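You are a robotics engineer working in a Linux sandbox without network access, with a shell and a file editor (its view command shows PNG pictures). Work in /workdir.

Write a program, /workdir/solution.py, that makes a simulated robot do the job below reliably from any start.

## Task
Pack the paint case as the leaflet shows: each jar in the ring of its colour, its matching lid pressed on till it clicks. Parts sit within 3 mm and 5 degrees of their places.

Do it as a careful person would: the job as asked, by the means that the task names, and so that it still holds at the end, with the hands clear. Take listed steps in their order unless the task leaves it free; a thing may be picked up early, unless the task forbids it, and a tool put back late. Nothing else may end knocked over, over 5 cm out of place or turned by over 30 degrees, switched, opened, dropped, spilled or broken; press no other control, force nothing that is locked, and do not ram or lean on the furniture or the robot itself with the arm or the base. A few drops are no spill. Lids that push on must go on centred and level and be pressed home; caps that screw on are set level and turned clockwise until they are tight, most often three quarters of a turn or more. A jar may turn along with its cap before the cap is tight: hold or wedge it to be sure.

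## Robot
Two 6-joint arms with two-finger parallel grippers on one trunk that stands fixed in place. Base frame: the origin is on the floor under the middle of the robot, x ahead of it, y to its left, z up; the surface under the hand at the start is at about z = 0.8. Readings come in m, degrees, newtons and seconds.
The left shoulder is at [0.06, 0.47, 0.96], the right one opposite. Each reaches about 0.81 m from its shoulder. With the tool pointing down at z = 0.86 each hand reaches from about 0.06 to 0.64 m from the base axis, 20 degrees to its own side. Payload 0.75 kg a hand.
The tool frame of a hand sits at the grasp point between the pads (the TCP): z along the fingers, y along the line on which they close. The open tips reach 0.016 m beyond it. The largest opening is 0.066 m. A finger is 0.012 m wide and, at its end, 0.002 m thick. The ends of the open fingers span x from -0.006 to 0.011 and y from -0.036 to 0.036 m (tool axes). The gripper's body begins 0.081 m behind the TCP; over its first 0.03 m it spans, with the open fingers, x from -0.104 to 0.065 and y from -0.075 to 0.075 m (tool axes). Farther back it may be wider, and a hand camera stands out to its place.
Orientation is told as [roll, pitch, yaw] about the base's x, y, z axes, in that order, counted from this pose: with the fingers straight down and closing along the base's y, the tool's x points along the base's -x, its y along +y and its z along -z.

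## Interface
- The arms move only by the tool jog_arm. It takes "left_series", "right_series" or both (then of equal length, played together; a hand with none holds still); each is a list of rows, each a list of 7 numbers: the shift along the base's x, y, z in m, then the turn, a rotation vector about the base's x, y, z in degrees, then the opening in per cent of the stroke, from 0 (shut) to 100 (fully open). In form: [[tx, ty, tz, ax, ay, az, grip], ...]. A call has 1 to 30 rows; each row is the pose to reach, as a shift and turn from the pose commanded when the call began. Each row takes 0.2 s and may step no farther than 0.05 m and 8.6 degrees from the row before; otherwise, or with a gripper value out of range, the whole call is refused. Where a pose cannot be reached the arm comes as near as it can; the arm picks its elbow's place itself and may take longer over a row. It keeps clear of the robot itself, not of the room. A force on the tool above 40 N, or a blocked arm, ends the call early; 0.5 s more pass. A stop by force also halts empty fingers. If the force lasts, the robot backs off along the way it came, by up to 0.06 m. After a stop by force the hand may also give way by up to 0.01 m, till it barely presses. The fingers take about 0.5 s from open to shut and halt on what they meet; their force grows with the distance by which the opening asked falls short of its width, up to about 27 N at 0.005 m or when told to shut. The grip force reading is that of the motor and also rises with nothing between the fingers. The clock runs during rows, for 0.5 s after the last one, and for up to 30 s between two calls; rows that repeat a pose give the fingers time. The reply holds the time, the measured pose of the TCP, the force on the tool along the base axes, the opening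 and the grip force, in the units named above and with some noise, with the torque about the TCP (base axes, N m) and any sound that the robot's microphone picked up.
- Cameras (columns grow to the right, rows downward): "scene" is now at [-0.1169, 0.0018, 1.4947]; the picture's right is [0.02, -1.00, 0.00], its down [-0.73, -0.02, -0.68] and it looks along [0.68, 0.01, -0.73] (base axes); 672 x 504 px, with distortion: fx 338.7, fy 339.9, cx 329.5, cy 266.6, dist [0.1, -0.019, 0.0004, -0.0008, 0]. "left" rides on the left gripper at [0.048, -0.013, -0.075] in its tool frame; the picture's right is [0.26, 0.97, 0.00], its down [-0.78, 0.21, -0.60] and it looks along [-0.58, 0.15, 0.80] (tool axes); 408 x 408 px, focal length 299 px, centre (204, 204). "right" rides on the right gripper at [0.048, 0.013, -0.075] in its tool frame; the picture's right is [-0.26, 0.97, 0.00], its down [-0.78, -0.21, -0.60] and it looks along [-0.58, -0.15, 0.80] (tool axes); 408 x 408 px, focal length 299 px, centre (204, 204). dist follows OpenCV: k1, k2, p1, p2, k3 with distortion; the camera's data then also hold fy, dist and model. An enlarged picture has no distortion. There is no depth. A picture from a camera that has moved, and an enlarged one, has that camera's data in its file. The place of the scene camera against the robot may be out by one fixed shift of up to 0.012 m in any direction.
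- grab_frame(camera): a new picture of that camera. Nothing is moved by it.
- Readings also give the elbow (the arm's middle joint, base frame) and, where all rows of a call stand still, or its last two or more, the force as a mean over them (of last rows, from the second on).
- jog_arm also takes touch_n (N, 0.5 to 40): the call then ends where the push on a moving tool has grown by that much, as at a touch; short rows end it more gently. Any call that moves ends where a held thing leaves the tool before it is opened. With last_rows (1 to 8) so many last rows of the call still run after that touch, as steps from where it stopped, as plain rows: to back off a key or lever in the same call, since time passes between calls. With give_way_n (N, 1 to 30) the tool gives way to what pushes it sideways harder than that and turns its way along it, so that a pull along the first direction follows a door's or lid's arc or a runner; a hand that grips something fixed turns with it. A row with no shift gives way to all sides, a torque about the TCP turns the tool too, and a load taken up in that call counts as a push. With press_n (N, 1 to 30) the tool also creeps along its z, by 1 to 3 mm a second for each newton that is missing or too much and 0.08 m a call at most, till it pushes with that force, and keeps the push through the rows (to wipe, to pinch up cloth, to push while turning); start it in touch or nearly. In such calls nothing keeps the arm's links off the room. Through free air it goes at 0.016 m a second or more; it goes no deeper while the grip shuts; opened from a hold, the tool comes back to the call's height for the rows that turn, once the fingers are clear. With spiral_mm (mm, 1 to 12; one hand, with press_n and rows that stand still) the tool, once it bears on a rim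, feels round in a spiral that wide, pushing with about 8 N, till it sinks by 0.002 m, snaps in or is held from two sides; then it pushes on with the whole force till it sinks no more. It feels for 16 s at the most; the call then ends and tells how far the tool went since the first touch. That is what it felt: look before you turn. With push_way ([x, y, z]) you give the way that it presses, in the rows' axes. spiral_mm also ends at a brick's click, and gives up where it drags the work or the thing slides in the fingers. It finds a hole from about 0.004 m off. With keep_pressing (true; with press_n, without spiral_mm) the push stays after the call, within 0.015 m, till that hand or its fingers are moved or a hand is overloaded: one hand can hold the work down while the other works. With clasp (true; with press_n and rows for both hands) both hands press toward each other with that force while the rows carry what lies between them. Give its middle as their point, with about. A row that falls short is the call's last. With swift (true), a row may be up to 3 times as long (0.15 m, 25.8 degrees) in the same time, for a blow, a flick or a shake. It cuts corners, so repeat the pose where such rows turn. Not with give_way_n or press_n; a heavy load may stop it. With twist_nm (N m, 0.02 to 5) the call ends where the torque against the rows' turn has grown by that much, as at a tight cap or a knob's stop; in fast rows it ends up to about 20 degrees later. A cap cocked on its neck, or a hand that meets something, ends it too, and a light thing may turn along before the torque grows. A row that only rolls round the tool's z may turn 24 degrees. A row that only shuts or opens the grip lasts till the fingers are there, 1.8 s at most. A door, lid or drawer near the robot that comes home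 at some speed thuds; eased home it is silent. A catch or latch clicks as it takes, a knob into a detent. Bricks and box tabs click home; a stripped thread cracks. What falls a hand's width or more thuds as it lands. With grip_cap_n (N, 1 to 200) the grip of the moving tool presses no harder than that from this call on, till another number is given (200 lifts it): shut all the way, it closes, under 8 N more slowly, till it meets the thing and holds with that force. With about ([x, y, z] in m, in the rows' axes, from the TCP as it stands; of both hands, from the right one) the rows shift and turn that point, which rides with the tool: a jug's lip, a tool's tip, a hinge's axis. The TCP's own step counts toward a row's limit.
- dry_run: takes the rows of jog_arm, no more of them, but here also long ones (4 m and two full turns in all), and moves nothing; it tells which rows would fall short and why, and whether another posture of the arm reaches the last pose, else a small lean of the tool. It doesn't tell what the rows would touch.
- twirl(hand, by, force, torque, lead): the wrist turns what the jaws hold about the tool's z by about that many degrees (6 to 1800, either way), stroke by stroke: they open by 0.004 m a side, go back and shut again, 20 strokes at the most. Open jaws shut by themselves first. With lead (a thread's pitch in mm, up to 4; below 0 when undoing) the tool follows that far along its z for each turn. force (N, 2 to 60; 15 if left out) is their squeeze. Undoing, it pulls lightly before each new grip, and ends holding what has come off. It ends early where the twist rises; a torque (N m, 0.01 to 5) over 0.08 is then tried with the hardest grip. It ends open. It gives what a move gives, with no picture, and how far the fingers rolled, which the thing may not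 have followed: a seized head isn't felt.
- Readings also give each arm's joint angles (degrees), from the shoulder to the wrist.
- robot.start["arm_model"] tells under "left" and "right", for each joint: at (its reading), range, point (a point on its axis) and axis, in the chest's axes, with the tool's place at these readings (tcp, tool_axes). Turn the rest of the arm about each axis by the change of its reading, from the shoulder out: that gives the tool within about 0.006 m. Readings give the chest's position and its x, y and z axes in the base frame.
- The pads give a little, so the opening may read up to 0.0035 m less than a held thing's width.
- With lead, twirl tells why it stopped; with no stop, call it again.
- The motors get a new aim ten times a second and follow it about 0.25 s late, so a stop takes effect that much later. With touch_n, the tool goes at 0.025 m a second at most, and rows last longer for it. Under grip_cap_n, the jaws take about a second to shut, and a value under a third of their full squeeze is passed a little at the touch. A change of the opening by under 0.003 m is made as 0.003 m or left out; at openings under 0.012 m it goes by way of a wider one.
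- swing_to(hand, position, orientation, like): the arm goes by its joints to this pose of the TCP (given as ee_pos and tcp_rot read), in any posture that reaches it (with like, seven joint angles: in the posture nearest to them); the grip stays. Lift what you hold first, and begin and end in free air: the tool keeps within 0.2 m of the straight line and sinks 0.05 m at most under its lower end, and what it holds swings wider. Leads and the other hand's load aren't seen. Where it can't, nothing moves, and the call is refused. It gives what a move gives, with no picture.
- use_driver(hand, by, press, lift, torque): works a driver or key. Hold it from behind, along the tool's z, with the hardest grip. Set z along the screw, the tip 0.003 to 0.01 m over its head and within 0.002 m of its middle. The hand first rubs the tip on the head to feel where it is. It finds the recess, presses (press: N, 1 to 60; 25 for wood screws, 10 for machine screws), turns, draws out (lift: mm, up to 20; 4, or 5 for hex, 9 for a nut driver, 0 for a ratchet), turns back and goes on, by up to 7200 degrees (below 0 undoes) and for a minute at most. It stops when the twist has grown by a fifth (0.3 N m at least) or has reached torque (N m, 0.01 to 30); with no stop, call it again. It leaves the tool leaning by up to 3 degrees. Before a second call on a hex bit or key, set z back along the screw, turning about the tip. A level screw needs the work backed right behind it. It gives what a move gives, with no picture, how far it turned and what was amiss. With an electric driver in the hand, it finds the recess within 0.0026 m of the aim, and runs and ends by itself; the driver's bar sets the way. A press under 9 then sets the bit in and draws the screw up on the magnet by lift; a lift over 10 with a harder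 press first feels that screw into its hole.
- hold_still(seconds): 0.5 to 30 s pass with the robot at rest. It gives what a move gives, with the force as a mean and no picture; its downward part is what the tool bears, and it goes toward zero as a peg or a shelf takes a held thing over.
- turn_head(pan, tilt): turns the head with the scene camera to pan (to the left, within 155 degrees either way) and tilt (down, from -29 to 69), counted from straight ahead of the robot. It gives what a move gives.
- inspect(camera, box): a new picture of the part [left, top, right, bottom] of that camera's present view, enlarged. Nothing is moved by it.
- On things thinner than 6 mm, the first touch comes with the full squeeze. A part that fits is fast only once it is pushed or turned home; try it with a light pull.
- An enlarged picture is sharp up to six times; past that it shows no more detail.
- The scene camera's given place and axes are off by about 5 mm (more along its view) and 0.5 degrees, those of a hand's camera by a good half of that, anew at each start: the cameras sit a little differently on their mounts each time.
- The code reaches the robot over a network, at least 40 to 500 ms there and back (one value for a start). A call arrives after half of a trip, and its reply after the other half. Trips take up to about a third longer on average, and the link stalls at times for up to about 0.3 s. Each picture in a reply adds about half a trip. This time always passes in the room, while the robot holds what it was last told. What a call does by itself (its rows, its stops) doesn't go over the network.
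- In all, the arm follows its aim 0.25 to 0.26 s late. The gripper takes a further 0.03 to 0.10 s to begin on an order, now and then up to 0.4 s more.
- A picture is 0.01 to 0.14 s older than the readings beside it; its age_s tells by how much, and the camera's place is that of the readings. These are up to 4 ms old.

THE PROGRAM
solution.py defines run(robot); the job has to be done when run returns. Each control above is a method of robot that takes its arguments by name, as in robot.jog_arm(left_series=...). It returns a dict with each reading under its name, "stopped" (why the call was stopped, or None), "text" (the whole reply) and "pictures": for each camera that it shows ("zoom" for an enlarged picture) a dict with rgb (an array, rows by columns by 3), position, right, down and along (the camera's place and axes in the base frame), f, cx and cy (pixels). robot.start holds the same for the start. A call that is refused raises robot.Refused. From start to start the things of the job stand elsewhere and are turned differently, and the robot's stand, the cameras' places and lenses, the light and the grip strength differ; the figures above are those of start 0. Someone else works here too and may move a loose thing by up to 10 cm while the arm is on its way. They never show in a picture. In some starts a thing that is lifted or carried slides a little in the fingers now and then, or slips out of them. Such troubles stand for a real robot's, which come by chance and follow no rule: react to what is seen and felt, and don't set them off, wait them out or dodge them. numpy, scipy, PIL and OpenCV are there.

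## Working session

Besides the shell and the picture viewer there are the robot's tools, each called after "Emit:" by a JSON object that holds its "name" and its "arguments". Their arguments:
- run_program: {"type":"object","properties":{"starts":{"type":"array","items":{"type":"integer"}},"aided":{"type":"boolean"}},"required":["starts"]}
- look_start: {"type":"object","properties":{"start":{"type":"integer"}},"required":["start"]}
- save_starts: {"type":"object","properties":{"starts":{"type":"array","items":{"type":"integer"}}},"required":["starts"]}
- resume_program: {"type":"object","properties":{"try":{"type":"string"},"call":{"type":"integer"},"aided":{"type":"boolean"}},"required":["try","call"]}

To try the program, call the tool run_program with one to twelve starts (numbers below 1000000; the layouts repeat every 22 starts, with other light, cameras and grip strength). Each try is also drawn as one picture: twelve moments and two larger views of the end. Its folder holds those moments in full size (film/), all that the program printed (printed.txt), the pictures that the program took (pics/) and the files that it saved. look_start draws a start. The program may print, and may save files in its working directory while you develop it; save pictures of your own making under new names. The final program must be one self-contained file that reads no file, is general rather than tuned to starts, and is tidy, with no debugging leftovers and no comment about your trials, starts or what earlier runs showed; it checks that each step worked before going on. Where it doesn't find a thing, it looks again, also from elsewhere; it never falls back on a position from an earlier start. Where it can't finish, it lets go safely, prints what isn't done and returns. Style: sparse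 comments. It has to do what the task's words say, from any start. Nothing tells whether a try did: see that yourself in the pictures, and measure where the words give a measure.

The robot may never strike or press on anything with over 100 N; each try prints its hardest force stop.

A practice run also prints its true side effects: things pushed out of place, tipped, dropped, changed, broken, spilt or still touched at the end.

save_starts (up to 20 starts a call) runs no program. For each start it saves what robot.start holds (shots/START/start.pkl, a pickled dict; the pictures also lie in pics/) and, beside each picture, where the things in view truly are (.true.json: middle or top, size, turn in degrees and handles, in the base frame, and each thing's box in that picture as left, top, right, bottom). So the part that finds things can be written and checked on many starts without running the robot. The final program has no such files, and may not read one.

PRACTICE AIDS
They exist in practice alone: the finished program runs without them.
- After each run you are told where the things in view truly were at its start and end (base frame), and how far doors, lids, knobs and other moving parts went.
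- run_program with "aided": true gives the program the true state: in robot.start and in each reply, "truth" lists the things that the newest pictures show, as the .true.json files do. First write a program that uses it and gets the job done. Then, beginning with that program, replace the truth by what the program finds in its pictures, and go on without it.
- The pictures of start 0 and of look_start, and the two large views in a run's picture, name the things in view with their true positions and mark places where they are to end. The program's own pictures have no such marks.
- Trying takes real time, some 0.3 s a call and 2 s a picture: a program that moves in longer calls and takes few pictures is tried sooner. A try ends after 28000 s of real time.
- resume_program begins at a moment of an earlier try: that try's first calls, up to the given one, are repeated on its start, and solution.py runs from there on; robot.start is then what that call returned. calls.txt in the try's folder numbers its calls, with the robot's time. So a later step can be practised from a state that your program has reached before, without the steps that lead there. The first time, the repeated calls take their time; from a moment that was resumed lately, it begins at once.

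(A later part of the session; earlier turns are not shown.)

View /tmp/a.png

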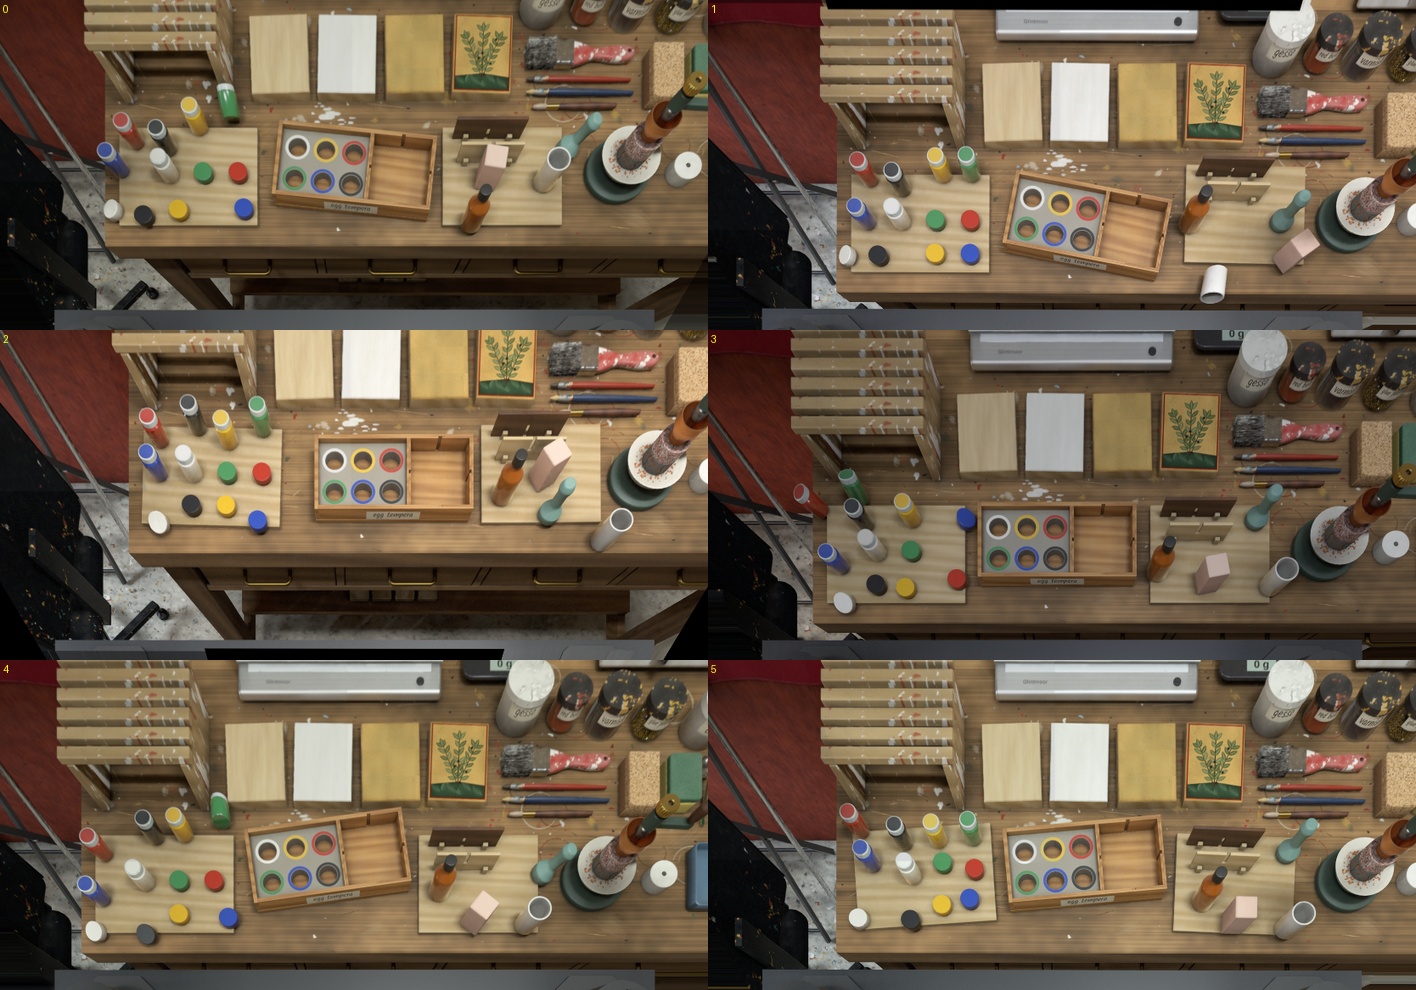

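View /tmp/b.png

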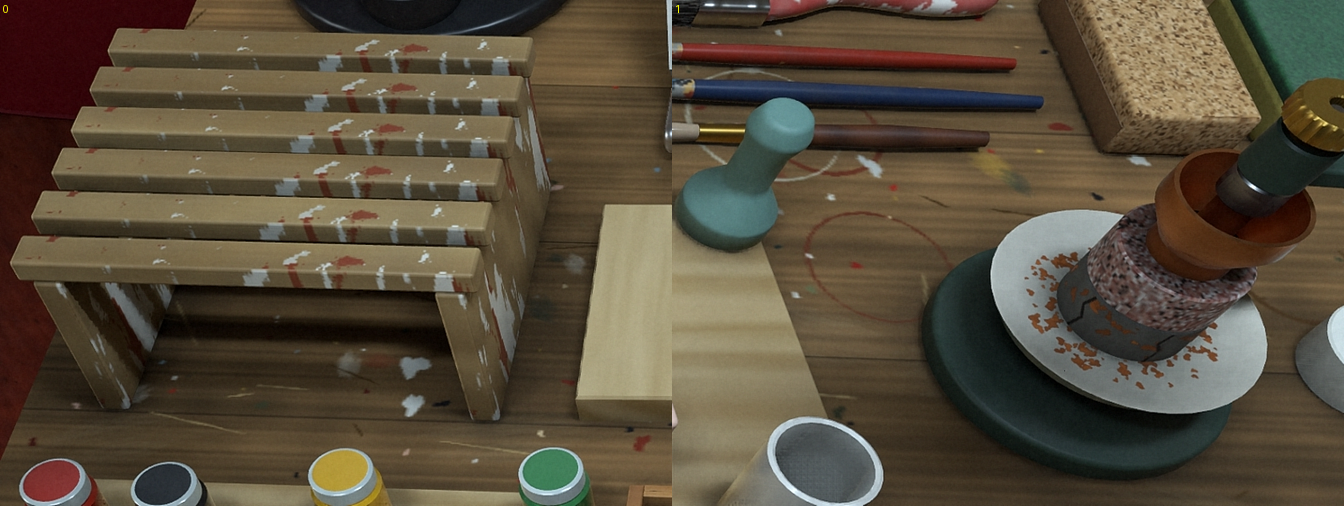

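```bash
cd /workdir && wc -l src/*.py dev/*.py && cat build.sh && cat src/a_geom.py src/b_shapes.py
```

```text
   122 src/a_geom.py
   161 src/b_shapes.py
   140 src/c_models.py
   209 src/d_vision.py
    78 src/e_belief.py
   154 src/f_arm.py
    82 src/h_plan.py
   129 src/i_cell.py
    34 dev/base0.py
    77 dev/hook.py
    18 dev/kin0.py
  1075 dev/lib.py
    42 dev/meas1.py
    54 dev/meas2.py
    22 dev/meas3.py
    15 dev/meas4.py
    19 dev/meas5.py
    13 dev/mont.py
    16 dev/mos0.py
    25 dev/refine.py
    15 dev/replay.py
     7 dev/sh.py
    16 dev/t1.py
    13 dev/t10.py
    15 dev/t2.py
    26 dev/t3.py
    24 dev/t4.py
    21 dev/t5.py
    18 dev/t6.py
    14 dev/t7.py
    11 dev/t8.py
    15 dev/t9.py
     4 dev/tr.py
    19 dev/util.py
    20 dev/x1.py
    20 dev/x2.py
    23 dev/x3.py
  2766 total
#!/bin/bash
# ./build.sh            -> dev/lib.py only;  ./build.sh final -> clean solution.py;  ./build.sh a.py b.py -> solution.py with dev hooks
cd /workdir; cat src/[a-z]_*.py > dev/lib.py
if [ "$1" = final ]; then cp dev/lib.py solution.py; elif [ -n "$1" ]; then (cd dev; cat lib.py hook.py "$@") > solution.py; fi
"""Packs the paint case: two dividers, four tools, six jars and their lids."""
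import itertools

import cv2
import numpy as np
from scipy.spatial import ConvexHull

MM = 1e-3
DEG = np.pi / 180
TABLE = 0.8
BOARD = 8 * MM
UP = np.array([0.0, 0.0, 1.0])


class Trouble(Exception):
    """A step did not work; the hands are in a state from which it can be tried again."""


# ---------------------------------------------------------------- poses

def unit(v):
    return v / (np.linalg.norm(v, axis=-1, keepdims=True) + 1e-12)


def rot(v):
    return cv2.Rodrigues(np.asarray(v, float))[0]


def rotvec(R):
    v = np.array([R[2, 1] - R[1, 2], R[0, 2] - R[2, 0], R[1, 0] - R[0, 1]]) / 2
    sine, cosine = np.linalg.norm(v), (np.trace(R) - 1) / 2
    if sine < 1e-6:
        return v if cosine > 0 else cv2.Rodrigues(np.ascontiguousarray(R))[0].ravel()
    return v * np.arctan2(sine, cosine) / sine


def rx(a):
    return rot([a, 0, 0])


def ry(a):
    return rot([0, a, 0])


def rz(a):
    return rot([0, 0, a])


def pose(R=None, p=(0, 0, 0)):
    T = np.eye(4)
    if R is not None:
        T[:3, :3] = R
    T[:3, 3] = p
    return T


def inv(T):
    return pose(T[:3, :3].T, -T[:3, :3].T @ T[:3, 3])


def carry(T, X):
    return X @ T[:3, :3].T + T[:3, 3]


def twist(d):
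    return pose(rot(d[3:]), d[:3])


def untwist(T):
    return np.r_[T[:3, 3], rotvec(T[:3, :3])]


def adjoint(T):
    A = np.zeros((6, 6))
    A[:3, :3] = A[3:, 3:] = T[:3, :3]
    A[:3, 3:] = np.cross(np.eye(3), T[:3, 3]) @ T[:3, :3]
    return A


def shifted(T, d):
    T = T.copy()
    T[..., :3, 3] += d
    return T


def raised(T, dz):
    return shifted(T, UP * dz)


def between(A, B, s):
    turn = rotvec(B[:3, :3] @ A[:3, :3].T)
    return pose(rot(turn * s) @ A[:3, :3], A[:3, 3] + (B[:3, 3] - A[:3, 3]) * s)


def gap(A, B):
    return np.linalg.norm(A[:3, 3] - B[:3, 3]), np.linalg.norm(rotvec(A[:3, :3].T @ B[:3, :3]))


def aligning(a, b):
    """The smallest rotation that takes direction a to direction b."""
    axis = np.cross(a, b)
    return rot(unit(axis) * np.arctan2(np.linalg.norm(axis), a @ b))


def tilt(T):
    return np.arccos(np.clip(T[2, 2], -1, 1))


def heading(v):
    return np.arctan2(v[1], v[0])


def wrap(a):
    return (a + np.pi) % (2 * np.pi) - np.pi


def spread(shift, turn):
    return np.diag(np.r_[np.broadcast_to(shift, 3), np.broadcast_to(turn, 3)] ** 2)


def ramp(x, lo, hi):
    return np.clip((x - lo) / (hi - lo), 0, 1)


# ---------------------------------------------------------------- colours and shapes

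# hue (middle and half width, degrees), saturation and value ranges
PAINTS = {
    'red': (2, 11, .45, 1.2, .14, 1.2), 'yellow': (43, 9, .68, 1.2, .22, 1.2),
    'green': (132, 28, .32, 1.2, .10, 1.2), 'blue': (229, 18, .36, 1.2, .12, 1.2),
    'white': (0, 200, -1, .20, .45, 1.2), 'black': (0, 200, -1, .42, -1, .33),
    'neck': (0, 200, -1, .22, .26, 1.2), 'grey': (0, 200, -1, .24, .16, .80),
    'teal': (168, 22, .16, .62, .12, 1.2), 'pink': (12, 13, .12, .48, .25, 1.2),
    'amber': (21, 7, .70, 1.2, .15, 1.2), 'walnut': (15, 12, .22, .70, .07, .42),
    'birch': (39, 7, .30, .64, .22, 1.2), 'beech': (28, 7, .46, .88, .13, 1.2),
    'china': (0, 200, -1, .30, .22, 1.2), 'pine': (160, 40, .15, .70, .04, .30),
    'any': (0, 200, -1, 2, -1, 2),
}
PAINT = {name: i for i, name in enumerate(PAINTS)}
PAINT_TABLE = np.array(list(PAINTS.values()), np.float32)
OUTSIDE = -1


def likeness(hsv, paint):
    """How well colours fit a paint, from 0 to 1."""
    hue, width, s0, s1, v0, v1 = np.moveaxis(PAINT_TABLE[paint], -1, 0)
    h, s, v = np.moveaxis(hsv, -1, 0)
    off = np.abs((h - hue + 180) % 360 - 180)
    return (ramp(off, width + 5, width - 1) * ramp(s, s0 - .10, s0 + .02) * ramp(s, s1 + .10, s1 - .02)
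            * ramp(v, v0 - .08, v0 + .02) * ramp(v, v1 + .10, v1 - .02))


class Shape:
    """A rigid shape, held as samples of its edges and its skin and as solids that hide things."""

    def __init__(self, pitch=2 * MM):
        self.pitch = pitch
        self.creases, self.patches, self.cones, self.blocks, self.hulls, self.turned = [], [], [], [], [], []

    def add_edge(self, P, along, n1, n2, d1, d2, paint1, paint2, weight):
        cols = [np.broadcast_to(v, P.shape) for v in (P, along, n1, n2, d1, d2)]
        self.creases.append(np.hstack(cols + [np.tile([PAINT[paint1], PAINT[paint2], weight], (len(P), 1))]))

    def add_skin(self, P, normal, paint, weight=1):
        self.patches.append(np.hstack([P, np.broadcast_to(normal, P.shape),
                                       np.tile([PAINT[paint], weight], (len(P), 1))]))

    def steps(self, length, pitch=None):
        n = max(1, int(round(length / (pitch or self.pitch))))
        return ((np.arange(n) + .5) / n)[:, None]

    def line(self, a, b, n1, n2, paint1, paint2=None, weight=1, convex=True):
        a, b, n1, n2 = (np.array(v, float) for v in (a, b, n1, n2))
        a, b, side = a * MM, b * MM, -1 if convex else 1
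        self.add_edge(a + (b - a) * self.steps(np.linalg.norm(b - a)), unit(b - a), n1, n2,
                      side * unit(n2 - n1 * (n1 @ n2)), side * unit(n1 - n2 * (n1 @ n2)),
                      paint1, paint2 or paint1, weight)
        return self

    def block(self, lo, hi, paint=None, edges=False, bevel=0.0):
        lo, hi, E = np.array(lo, float), np.array(hi, float), np.eye(3)
        self.blocks.append((lo * MM + bevel * MM, hi * MM - bevel * MM))
        for i, side in itertools.product(range(3), (0, 1)) if paint else ():
            j, k = (i + 1) % 3, (i + 2) % 3
            n, base = E[i] * (2 * side - 1), lo + E[i] * (hi - lo) * side
            U, V = np.meshgrid(*(self.steps((hi - lo)[m] * MM, 2.5 * self.pitch) for m in (j, k)))
            self.add_skin((base + (np.outer(U, E[j]) + np.outer(V, E[k])) * (hi - lo)) * MM, n, paint)
            for other in (0, 1) if edges else ():
                n2 = E[j] * (2 * other - 1)
                a = base + E[j] * (hi - lo) * other - (n + n2) * bevel
                self.line(a + E[k] * 3 * bevel, a + E[k] * (hi - lo - 3 * bevel), n, n2, paint)
        return self

    def lathe(self, profile, at=(0, 0), solid=True):
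        """Profile rows: radius, height, paint and weight of the face that follows, weight of the crease."""
        at = np.r_[at, 0] * MM
        pts = np.array([row[:2] for row in profile], float) * MM
        ways = unit(np.diff(pts, axis=0))
        for i, (r, z) in enumerate(pts[:-1]):
            paint, trust, crease = profile[i][2:]
            if r > 0 and i > 0:
                a = 2 * np.pi * self.steps(2 * np.pi * r)
                out = np.hstack([np.cos(a), np.sin(a), 0 * a])
                (r1, z1), (r2, z2) = ways[i - 1], ways[i]
                self.add_edge(at + out * r + UP * z, np.cross(UP, out), out * z1 - UP * r1, out * z2 - UP * r2,
                              -out * r1 - UP * z1, out * r2 + UP * z2, profile[i - 1][2], paint, crease)
            length = np.linalg.norm(pts[i + 1] - pts[i])
            rings = pts[i] + (pts[i + 1] - pts[i]) * self.steps(length, 2 * self.pitch)
            for radius, height in rings if paint != 'any' else ():
                a = 2 * np.pi * self.steps(2 * np.pi * radius, 2 * self.pitch)
                out = np.hstack([np.cos(a), np.sin(a), 0 * a])
                self.add_skin(at + out * radius + UP * height, out * ways[i, 1] - UP * ways[i, 0], paint,
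                              trust * length / len(rings) / (2 * self.pitch))
            if ways[i, 1] > .15 and solid:
                for radius, height in pts[i] + (pts[i + 1] - pts[i]) * self.steps(length):
                    self.cones.append([radius, height, ways[i, 1], -ways[i, 0], PAINT[paint], trust])
        if solid:
            rising = np.r_[True, np.diff(np.maximum.accumulate(pts[:, 1])) > 0]
            rising = rising | np.r_[rising[1:], False]
            self.turned = pts[rising][1:] + np.outer(np.arange(rising.sum() - 1), [0, 1e-7])
        return self

    def hull(self, corners):
        self.hulls.append(ConvexHull(np.array(corners) * MM).equations)
        return self

    def done(self):
        self.creases = np.vstack(self.creases)
        self.patches = np.vstack(self.patches) if self.patches else np.zeros((0, 8))
        self.cones = np.array(self.cones).reshape(-1, 6)
        self.cloud = np.vstack([self.creases[:, :3], self.patches[:, :3]])
        self.lo, self.hi = self.cloud.min(0), self.cloud.max(0)
        self.middle, self.radius = (self.lo + self.hi) / 2, np.linalg.norm(self.hi - self.lo) / 2
        self.round = len(self.turned) > 0
        return self

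    def edges(self, eye):
        """Rows of point, tangent, way inward, paint inside, paint outside, weight, step of the normal."""
        P, along, n1, n2, d1, d2 = np.split(self.creases[:, :18], 6, axis=1)
        p1, p2, weight = self.creases[:, 18:].T
        sight = unit(eye - P)
        c1, c2 = (n1 * sight).sum(1), (n2 * sight).sum(1)
        both = (c1 > 0) & (c2 > 0)
        first = np.where(both, c1 > c2, c1 > 0)[:, None]
        rows = np.column_stack([
            P, along, np.where(first, d1, d2), np.where(first[:, 0], p1, p2),
            np.where(both, np.where(first[:, 0], p2, p1), OUTSIDE), np.where(both, weight, 1),
            np.where(first, n1 - n2, n2 - n1) * both[:, None]])
        rows = rows[((c1 > 0) | (c2 > 0)) & (rows[:, 11] > 0)]
        r, z, nr, nz, paint, trust = self.cones.T
        cosine = (r - nz * (eye[2] - z) / nr) / (np.hypot(eye[0], eye[1]) + 1e-9)
        for side in (1, -1):
            a = heading(eye) + side * np.arccos(np.clip(cosine, -1, 1))
            out = np.c_[np.cos(a), np.sin(a), 0 * a]
            rim = np.column_stack([out * r[:, None] + np.outer(z, UP), np.outer(nr, UP) - out * nz[:, None],
                                   -out * nr[:, None] - np.outer(nz, UP), paint, 0 * a + OUTSIDE, trust, 0 * out])
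            rows = np.vstack([rows, rim[abs(cosine) < .98]])
        return rows

    def hides(self, X, eye, slack):
        """Whether the lines from the points X to the eye pass through the shape, grown by -slack."""
        ray = eye - X
        ray = np.where(abs(ray) < 1e-9, 1e-9, ray)

        def span(lo, hi):
            a, b = (lo + slack - X) / ray, (hi - slack - X) / ray
            return np.maximum(np.minimum(a, b).max(1), 0), np.minimum(np.maximum(a, b).min(1), 1)

        hidden = np.zeros(len(X), bool)
        for lo, hi in self.blocks:
            hidden |= np.less(*span(lo, hi))
        for planes in self.hulls:
            rate = ray @ planes[:, :3].T
            t = -(X @ planes[:, :3].T + planes[:, 3] + slack) / np.where(abs(rate) < 1e-12, 1e-12, rate)
            hidden |= np.where(rate < 0, t, 0).max(1).clip(0) < np.where(rate >= 0, t, 1).min(1)
        if self.round:
            t0, t1 = span(self.lo, self.hi)
            near = np.flatnonzero(t0 < t1)
            t = t0[near, None] + (t1 - t0)[near, None] * np.linspace(0, 1, 24) ** 1.5
            Y = X[near, None] + ray[near, None] * t[..., None]
            limit = np.interp(Y[..., 2], self.turned[:, 1], self.turned[:, 0])
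            hidden[near] |= (np.hypot(Y[..., 0], Y[..., 1]) < limit - slack).any(1)
        return hidden
```

```bash
cd /workdir && cat src/c_models.py src/d_vision.py
```

```text
# The case's frame: x along it toward the compartments, y away from its label; in mm.
RIM, FLOOR, INSERT, GROOVE = 35, 9, 24.5, 3.6
RINGS = {'white': (-120, 32), 'yellow': (-62, 32), 'red': (-4, 32),
         'green': (-120, -32), 'blue': (-62, -32), 'black': (-4, -32)}
BAYS = {'muller': (62, 35), 'bottle': (124, 35), 'cup': (62, -35), 'soap': (124, -35)}
CROSSING = 93


def case_shape():
    s = Shape(2.5 * MM)
    X, Y, Z = np.eye(3)
    for colour, at in RINGS.items():
        s.lathe([(27, INSERT, 'grey', 1, 0), (25, INSERT, colour, 1, 1), (19.2, INSERT, 'any', 0, 0),
                 (18.6, INSERT)], at, solid=False)
    s.block((-160, -75, 0), (160, 75, FLOOR)).block((-152, -67, 0), (26, 67, INSERT))
    s.block((-160, -75, 0), (-152, 75, RIM)).block((26, -67, 0), (30, 67, RIM)).block((156, -75, 0), (160, 75, RIM))
    for v in (-1, 1):
        s.block((-160, min(71 * v, 75 * v), 0), (160, max(71 * v, 75 * v), RIM))
        s.line((-160, 75 * v, RIM), (160, 75 * v, RIM), Z, Y * v, 'beech')
        s.line((160 * v, -75, RIM), (160 * v, 75, RIM), Z, X * v, 'beech')
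        s.line((-152, 67 * v, INSERT), (26, 67 * v, INSERT), Z, -Y * v, 'grey', 'beech', .5, convex=False)
        s.line((-150, 67 * v, RIM), (24, 67 * v, RIM), Z, -Y * v, 'beech')
        s.line((-63 + 89 * v, -65, RIM), (-63 + 89 * v, 65, RIM), Z, -X * v, 'beech')
        for w in (-1, 1):
            s.line((160 * w, 75 * v, 2), (160 * w, 75 * v, RIM), X * w, Y * v, 'beech', weight=.3)
            u0, u1, far = CROSSING + GROOVE * w, CROSSING + 59 * w, 160 if w > 0 else -160
            s.block((min(u0, far), min(67 * v, 71 * v), 0), (max(u0, far), max(67 * v, 71 * v), RIM))
            s.line((u0, 67 * v, RIM), (u1, 67 * v, RIM), Z, -Y * v, 'beech')
            s.line((u0, 67 * v, FLOOR), (u1, 67 * v, FLOOR), Z, -Y * v, 'beech', weight=.5, convex=False)
            s.line((u0, 67 * v, RIM), (u0, 71 * v, RIM), Z, -X * w, 'beech')
            s.line((u0, 67 * v, FLOOR + 2), (u0, 67 * v, RIM), -Y * v, -X * w, 'beech', weight=.5)
            v0, v1, u2 = GROOVE * v, 67 * v, CROSSING + 63 * w
            s.block((min(u1, u2), min(v0, v1), 0), (max(u1, u2), max(v0, v1), RIM))
            s.line((u1, v0, RIM), (u1, v1, RIM), Z, -X * w, 'beech')
            s.line((u1, v0, FLOOR), (u1, v1, FLOOR), Z, -X * w, 'beech', weight=.5, convex=False)
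            s.line((u1, v0, RIM), (u2, v0, RIM), Z, -Y * v, 'beech')
            s.line((u1, v0, FLOOR + 2), (u1, v0, RIM), -X * w, -Y * v, 'beech', weight=.5)
    return s.done()


def divider_shape(length, paint, notch_up):
    s = Shape()
    X, Y, Z = np.eye(3)
    h, notch, face = length / 2, 3.6, 1 if notch_up else -1
    mouth, back = 20 + 20 * face, 20 - 20 * face
    s.block((-notch, -3, min(20, back)), (notch, 3, max(20, back)), paint)
    for u in (-1, 1):
        s.block((min(u * notch, u * h), -3, 0), (max(u * notch, u * h), 3, 40), paint)
        s.line((-h, 3 * u, back), (h, 3 * u, back), -Z * face, Y * u, paint)
        s.line((-notch, 3 * u, 20), (notch, 3 * u, 20), Z * face, Y * u, paint)
        s.line((u * h, -3, back), (u * h, 3, back), -Z * face, X * u, paint)
        s.line((u * h, -3, mouth), (u * h, 3, mouth), Z * face, X * u, paint)
        s.line((u * notch, -3, mouth), (u * notch, 3, mouth), Z * face, -X * u, paint)
        for v in (-1, 1):
            s.line((u * notch, 3 * v, mouth), (u * h, 3 * v, mouth), Z * face, Y * v, paint)
            s.line((u * h, 3 * v, 0), (u * h, 3 * v, 40), X * u, Y * v, paint, weight=.4)
            s.line((u * notch, 3 * v, 20), (u * notch, 3 * v, mouth), -X * u, Y * v, paint, weight=.4)
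    return s.done()


def jar_shape(c):
    return Shape().lathe([(0, 0, c, 1, 0), (17, 0, c, .3, 0), (17.9, 1, c, .4, 0), (17.9, 36, c, 1, 0),
                          (16.1, 37.9, 'neck', 1, 1), (16.1, 45.5, 'neck', 1, 0), (15.6, 46, 'neck', 1, 0),
                          (13.7, 46, c, 1, .3 if c == 'white' else 1), (0, 46)]).done()


def lid_shape(c):
    return Shape().lathe([(0, 0, c, 1, 0), (18.9, 0, c, .6, .5), (18.9, 12.4, c, 1, .4), (18.3, 13, c, 1, 0),
                          (0, 13)]).done()


def muller_shape():
    return Shape().lathe([(r, z, 'teal', 1, 0) for r, z in (
        (0, 0), (22.5, 0), (22.5, 10.2), (11, 25.7), (10.9, 49.5), (14.2, 56.5), (14.2, 64.8), (8.4, 72),
        (0, 72))]).done()


def bottle_shape():
    body = [(0, 0, .5), (20, 0, .3), (21.4, 2, .4), (21.2, 50, 1), (19.9, 54, 1), (15.6, 60, 1), (9, 66, 1)]
    return Shape().lathe([(r, z, 'amber', trust, 0) for r, z, trust in body] + [
        (9, 70, 'black', 1, 0), (10.8, 70, 'black', 1, 1), (10.8, 85.2, 'black', 1, 0), (9.8, 86.2, 'black', 1, 0),
        (0, 86.2)]).done()


def cup_shape():
    return Shape().lathe([(0, 0, 'china', 1, 0), (20.5, 0, 'china', .6, 0), (21.5, 1.5, 'china', .7, 0),
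                          (23, 55, 'white', 1, 1), (20, 55, 'any', 1, 1), (19.9, 50)]).done()


def soap_shape():
    return Shape().block((-20.9, -20.9, 0), (20.9, 20.9, 57.5), 'pink', edges=True, bevel=.6).done()


# A finger in the tool's frame, y counted from its pad: rows of z, least and most x, least and most y.
FINGER = np.array([(16, -1.2, 8.6, 0, 1.7), (-35, -19.5, 19.5, 4, 23.5)])
KNUCKLE = np.array([(-37, -18, 20, 5, 24), (-45, -20, 26, 6, 28), (-56, -21, 27, 6, 29), (-80, -21, 20, 6, 29)])
HAND = [((-32, -75, -104), (34, 75, -79)), ((34, -26, -98), (66, 26, -70)), ((-112, -24, -140), (-55, 24, -86)),
        ((-55, -26, -215), (34, 26, -104))]
PINCH = np.array([3.7, 0, 11]) * MM


def corners(rows, side, width):
    return np.array([(x, side * (width / MM / 2 + y), z) for z, *rest in rows for x in rest[:2] for y in rest[2:]])


def finger_shape(width):
    s = Shape()
    for side in (-1, 1):
        s.hull(corners(FINGER, side, width)).hull(corners(KNUCKLE, side, width))
        b, d, a, c, B, D, A, C = corners([FINGER[0], (-35, -19.1, 19.2, 4.8, 22.8)], side, width)
        inward, near, far = np.array([0, -side, 0]), unit(np.cross(A - a, C - a)), unit(np.cross(B - b, D - b))
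        near, far, out = near * np.sign(near[0]), -far * np.sign(far[0]), unit(np.cross(C - c, D - c))
        s.line(c, C, near, out * np.sign(out[1]) * side, 'black').line(b, B, far, inward, 'black')
        s.line(a, b, UP, inward, 'black').line(a, c, UP, near, 'black')
    return s.done()


def solid(boxes):
    s = Shape(6 * MM)
    for lo, hi in boxes:
        s.block(lo, hi, 'black', edges=True)
    return s.done()


HAND_SHAPE = solid(HAND)
LINK_SHAPE = solid([((-35, -35, -20), (35, 35, 320))])


def hand_points(width):
    """Points on the outside of the gripper, the fingertips' first."""
    rows = [FINGER[0] + (FINGER[1] - FINGER[0]) * s for s in (0, .1, .22, .36, .52, .74, 1)] + list(KNUCKLE[1:3])
    rings = [corners([row], side, width) for row in rows for side in (-1, 1)]
    rings += [(ring + ring[[1, 3, 0, 2]]) / 2 for ring in rings[4:]]
    faces = [np.array(list(itertools.product(*(np.linspace(a, b, int((b - a) / 18) + 2) for a, b in zip(lo, hi)))))
             for lo, hi in HAND]
    faces = [f[(f[:, 2] == hi[2]) | ((f[:, 0] == lo[0]) | (f[:, 0] == hi[0])) & (abs(f[:, 1]) == hi[1])]
             for f, (lo, hi) in zip(faces, HAND)]
    return np.vstack(rings + faces) * MM


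# ---------------------------------------------------------------- pictures

def camera_pose(shot):
    U, _, V = np.linalg.svd(np.array([shot['right'], shot['down'], shot['along']], float).T)
    return pose(U @ V, shot['position'])


def sample(image, uv):
    uv = (uv - .5).astype(np.float32)
    flat = uv.reshape(-1, 1, 2) if uv.ndim == 2 else uv
    out = cv2.remap(image, flat, None, cv2.INTER_LINEAR, borderMode=cv2.BORDER_REPLICATE)
    return out[:, 0] if uv.ndim == 2 else out


class Picture:
    """An undistorted picture; arm is the arm that carries its camera, if any."""

    def __init__(self, shot, balance=1.0, arm=None):
        self.f, self.centre, self.arm = shot['f'], np.array([shot['cx'], shot['cy']]), arm
        self.rgb = cv2.GaussianBlur((shot['rgb'] * np.asarray(balance) / 255).astype(np.float32), (0, 0), .8)
        self.size = np.array(self.rgb.shape[1::-1])
        self.hsv = cv2.cvtColor(self.rgb, cv2.COLOR_RGB2HSV)
        light = np.sqrt(self.rgb + .03)
        self.dx = cv2.Sobel(light, cv2.CV_32F, 1, 0, scale=1 / 8)
        self.dy = cv2.Sobel(light, cv2.CV_32F, 0, 1, scale=1 / 8)

    def project(self, X):
        return X[..., :2] / np.maximum(X[..., 2:], 1e-3) * self.f + self.centre

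    def ray(self, uv):
        d = (np.asarray(uv) - self.centre) / self.f
        return unit(np.concatenate([d, np.ones(d.shape[:-1] + (1,))], -1))

    def holds(self, uv, margin=3):
        return ((uv > margin) & (uv < self.size - margin)).all(-1)

    def colour(self, uv):
        ij = np.clip(uv.astype(int), 0, self.size - 1)
        return self.hsv[ij[..., 1], ij[..., 0]]

    def blend(self, uv):
        return cv2.cvtColor(sample(self.rgb, uv), cv2.COLOR_RGB2HSV)


def stitch(shots):
    """Joins enlarged pictures of one camera at one scale and one exposure."""
    f = float(np.median([s['f'] for s in shots]))
    boxes = np.array([np.r_[-s['cx'], -s['cy'], s['rgb'].shape[1] - s['cx'], s['rgb'].shape[0] - s['cy']]
                      * f / s['f'] for s in shots])
    corner = boxes[:, :2].min(0)
    size = tuple(int(v) for v in boxes[:, 2:].max(0) - corner)
    whole, filled = np.zeros(size[::-1] + (3,), np.float32), np.zeros(size[::-1], bool)
    for i in np.argsort(np.linalg.norm((boxes[:, :2] + boxes[:, 2:]) / 2 - corner - np.array(size) / 2, axis=1)):
        s, k = shots[i], f / shots[i]['f']
        M = np.c_[np.eye(2) * k, (.5 - np.array([s['cx'], s['cy']])) * k - corner - .5]
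        tile = cv2.warpAffine(s['rgb'].astype(np.float32), M, size)
        area = cv2.warpAffine(np.ones(s['rgb'].shape[:2], np.float32), M, size) > .999
        shared = area & filled
        if shared.sum() > 200:
            tile *= whole[shared].mean() / tile[shared].mean()
        whole[area & ~filled] = tile[area & ~filled]
        filled |= area
    return {'rgb': whole, 'f': f, 'cx': -corner[0], 'cy': -corner[1]}


class Sight:
    """A shape as one picture should show it. Poses are in the camera's frame."""

    def __init__(self, pic, shape, up, screens=()):
        self.pic, self.shape, self.up, self.screens = pic, shape, up, screens

    def seen(self, T, P):
        X = carry(T, P)
        ok = (X[:, 2] > .02) & self.pic.holds(self.pic.project(X))
        ok[ok] = ~self.shape.hides(P[ok], inv(T)[:3, 3], .4 * MM)
        for shape, S, slack in self.screens:
            back = inv(S)
            ok[ok] = ~shape.hides(carry(back, X[ok]), back[:3, 3], slack)
        return ok

    def outline(self, T, most=500):
        """The edge samples in view, their pixels, and their outward normals in the picture."""
        E = self.shape.edges(inv(T)[:3, 3])
        E = E[self.seen(T, E[:, :3])]
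        uv = self.pic.project(carry(T, E[:, :3]))
        along, inward = (self.pic.project(carry(T, E[:, :3] + E[:, k:k + 3] * 1e-4)) - uv for k in (3, 6))
        normal = unit(along[:, ::-1] * [1, -1])
        normal *= np.where((normal * inward).sum(1) > 0, -1, 1)[:, None]
        scale = np.linalg.norm(along, axis=1) * self.shape.pitch / 1e-4
        E[:, 11] *= np.minimum(scale / 2.5, 1)
        keep = slice(None) if len(E) <= most else np.linspace(0, len(E) - 1, most).astype(int)
        return E[keep], uv[keep], normal[keep]

    def skin(self, T):
        S = self.shape.patches
        facing = (S[:, 3:6] * unit(inv(T)[:3, 3] - S[:, :3])).sum(1)
        S, facing = S[facing > .15], facing[facing > .15]
        ok = self.seen(T, S[:, :3])
        return self.pic.project(carry(T, S[ok, :3])), S[ok, 6].astype(int), S[ok, 7] * facing[ok]

    def jacobian(self, T, P, normal):
        X = carry(T, P)
        row = np.c_[normal, -(normal * X[:, :2]).sum(1) / X[:, 2]] * self.pic.f / X[:, 2:] @ T[:3, :3]
        return np.c_[row, np.cross(P, row)]

    def candidates(self, T, E, uv, normal, reach):
        """The likeliest edges along each normal: their offsets in pixels and their merit."""
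        pic = self.pic
        t = np.arange(-np.ceil(reach) - 1, np.ceil(reach) + 1.1, .5)
        across, along = normal[:, None], normal[:, None, ::-1] * [1, -1]
        pts = uv[:, None] + across * t[:, None]
        dx, dy = (sum(sample(g, pts + along * k) for k in (-1.2, 0, 1.2)) / 3 for g in (pic.dx, pic.dy))
        slope = dx * across[..., :1] + dy * across[..., 1:]
        g = np.linalg.norm(slope, axis=2)
        askew = np.linalg.norm(dx * along[..., :1] + dy * along[..., 1:], axis=2)
        inside, outside = E[:, 9:10].astype(int), E[:, 10:11].astype(int)
        within, beyond = pic.blend(pts - across * 1.8), pic.blend(pts + across * 1.8)
        fits = np.maximum(likeness(within, inside), likeness(pic.blend(pts - across * 3.5), inside) * .8)
        merit = g ** 2 / (g ** 2 + .012 ** 2) * ramp(askew / (g + 1e-6), .9, .35) * (.2 + .8 * fits)
        merit *= np.where(outside == OUTSIDE, 1 - .3 * likeness(beyond, inside), .3 + .7 * likeness(beyond, outside))
        # Of two faces of one paint, the one that looks upward is the brighter.
        step = (E[:, 12:15] @ T[:3, :3].T @ self.up)[:, None]
        merit *= np.where((inside == outside) & (abs(step) > .4) & (slope.sum(2) * step > 0), .15, 1)
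        merit *= .5 + .5 * g / (cv2.dilate(g.astype(np.float32), np.ones((1, 13), np.uint8)) + 1e-6)
        a, b, c = g[:, :-2], g[:, 1:-1], g[:, 2:]
        merit = (merit * pic.holds(pts, 2))[:, 1:-1] * ((b > a) & (b >= c))
        where = t[1:-1] + .25 * (a - c) / np.minimum(a - 2 * b + c, -1e-9)
        best = np.argsort(-merit, axis=1)[:, :2 + int(reach / 4)]
        merit = np.take_along_axis(merit, best, 1)
        return np.take_along_axis(where, best, 1) * (merit > 0), merit

    def doubt(self, T, cov):
        """How many pixels the shape may lie from where it is expected."""
        P = np.repeat(self.shape.cloud[::40], 2, 0)
        P = P[self.pic.holds(self.pic.project(carry(T, P)), -60) & (carry(T, P)[:, 2] > .02)]
        J = self.jacobian(T, P, np.tile(np.eye(2), (len(P) // 2, 1)))
        return np.sqrt(np.percentile(np.einsum('ni,ij,nj->n', J, cov, J), 80)) if len(P) else 0.0

    def hunt(self, T0, cov):
        """A rough twist of T0 that lays the shape on its colours."""
        rng, pic, S = np.random.default_rng(0), self.pic, self.shape.patches
        S = S[(S[:, 3:6] * unit(inv(T0)[:3, 3] - S[:, :3])).sum(1) > .2]
        S = S[rng.permutation(len(S))[:300]]
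        paints, index = np.unique(S[:, 6].astype(int), return_inverse=True)
        maps = [likeness(pic.hsv[::2, ::2], paint) for paint in paints]
        maps = [m - np.sqrt(m.mean()) * .5 for m in maps]
        root, doubt = np.linalg.cholesky(cov).T, self.doubt(T0, cov)
        steps = rng.standard_normal((3000, 6)) @ root * 1.3
        for scale in (.4, .25, .15, .08, .04, 0):
            blurred = np.array([cv2.GaussianBlur(m, (0, 0), .7 + doubt * scale / 3) for m in maps])
            uv = pic.project(carry(T0, S[:, :3] + steps[:, None, :3] + np.cross(steps[:, None, 3:], S[:, :3])))
            ij = np.clip(uv.astype(int), 0, pic.size - 1) // 2
            score = (blurred[index, ij[..., 1], ij[..., 0]] * pic.holds(uv)) @ S[:, 7] / S[:, 7].sum()
            score -= .001 * ((steps @ np.linalg.inv(root)) ** 2).sum(1)
            best = steps[np.argsort(-score)[:20]]
            steps = np.repeat(best, 40, 0) + rng.standard_normal((800, 6)) @ root * scale
        return best[0]

    def fit(self, T0, cov, start=None, widest=22):
        """The twist of T0 that best lays the shape on the picture, its information, and the share confirmed."""
        prior = np.linalg.inv(cov)
        d = np.zeros(6) if start is None else start
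        for stage in range(4):
            T = T0 @ twist(d)
            E, uv, normal = self.outline(T, 500 if stage else 260)
            if len(E) < 15:
                return d, np.zeros((6, 6)), 0.0
            J, weight = self.jacobian(T, E[:, :3], normal), E[:, 11]
            doubt = np.sqrt(np.percentile(np.einsum('ni,ij,nj->n', J, cov, J), 80))
            reach = np.clip(2.7 * doubt + 1, 3, widest) if stage == 0 else (4, 2.5, 2)[stage - 1]
            where, merit = self.candidates(T, E, uv, normal, reach)
            trust = min(1, 24 / weight.sum())
            steps = np.zeros((1, 6))

            def votes(sigma):
                return merit * np.exp(-.5 * ((where - (steps @ J.T)[..., None]) / sigma) ** 2)

            def worth(sigma):
                return (np.log(votes(sigma).sum(2) + .08) @ weight * trust
                        - .5 * np.einsum('ki,ij,kj->k', d + steps, prior, d + steps))

            sigmas = (1.2, .8, .6) if stage == 1 else (.7, .5, .5)
            if stage == 0:
                rng = np.random.default_rng(0)
                steps = rng.standard_normal((int(60 + 25 * reach), 6)) @ np.linalg.cholesky(cov).T
                steps *= np.linspace(0, 1.4, len(steps))[:, None] ** .5
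                wide = max(1.2, reach / 5)
                steps = steps[np.argsort(-worth(wide))[:14]]
                sigmas = np.geomspace(wide, 1, 7)
            for sigma in sigmas:
                v = votes(sigma)
                v /= v.sum(2, keepdims=True) + .08
                w = weight * trust / sigma ** 2
                info = np.einsum('kn,ni,nj->kij', v.sum(2) * w, J, J, optimize=True)
                steps = np.linalg.solve(info + prior, (((v * where).sum(2) * w) @ J - d @ prior)[..., None])[..., 0]
            best = int(np.argmax(worth(sigmas[-1])))
            d = untwist(twist(d) @ twist(steps[best]))
        blur = np.hypot(.25, .12 * MM * self.pic.f / np.linalg.norm(T[:3, 3]))
        share = np.minimum(votes(.9)[0].sum(1) / .5, 1) @ weight / weight.sum()
        return d, info[0] * (.5 / blur) ** 2 * .6, float(share)

    def painted(self, T):
        """The share of the skin in view that has its colour, and how much skin is in view."""
        uv, paint, weight = self.skin(T)
        if len(uv) == 0:
            return 0.0, 0.0
        return float(likeness(self.pic.colour(uv), paint) @ weight / (weight.sum() + 1e-9)), float(weight.sum())
```

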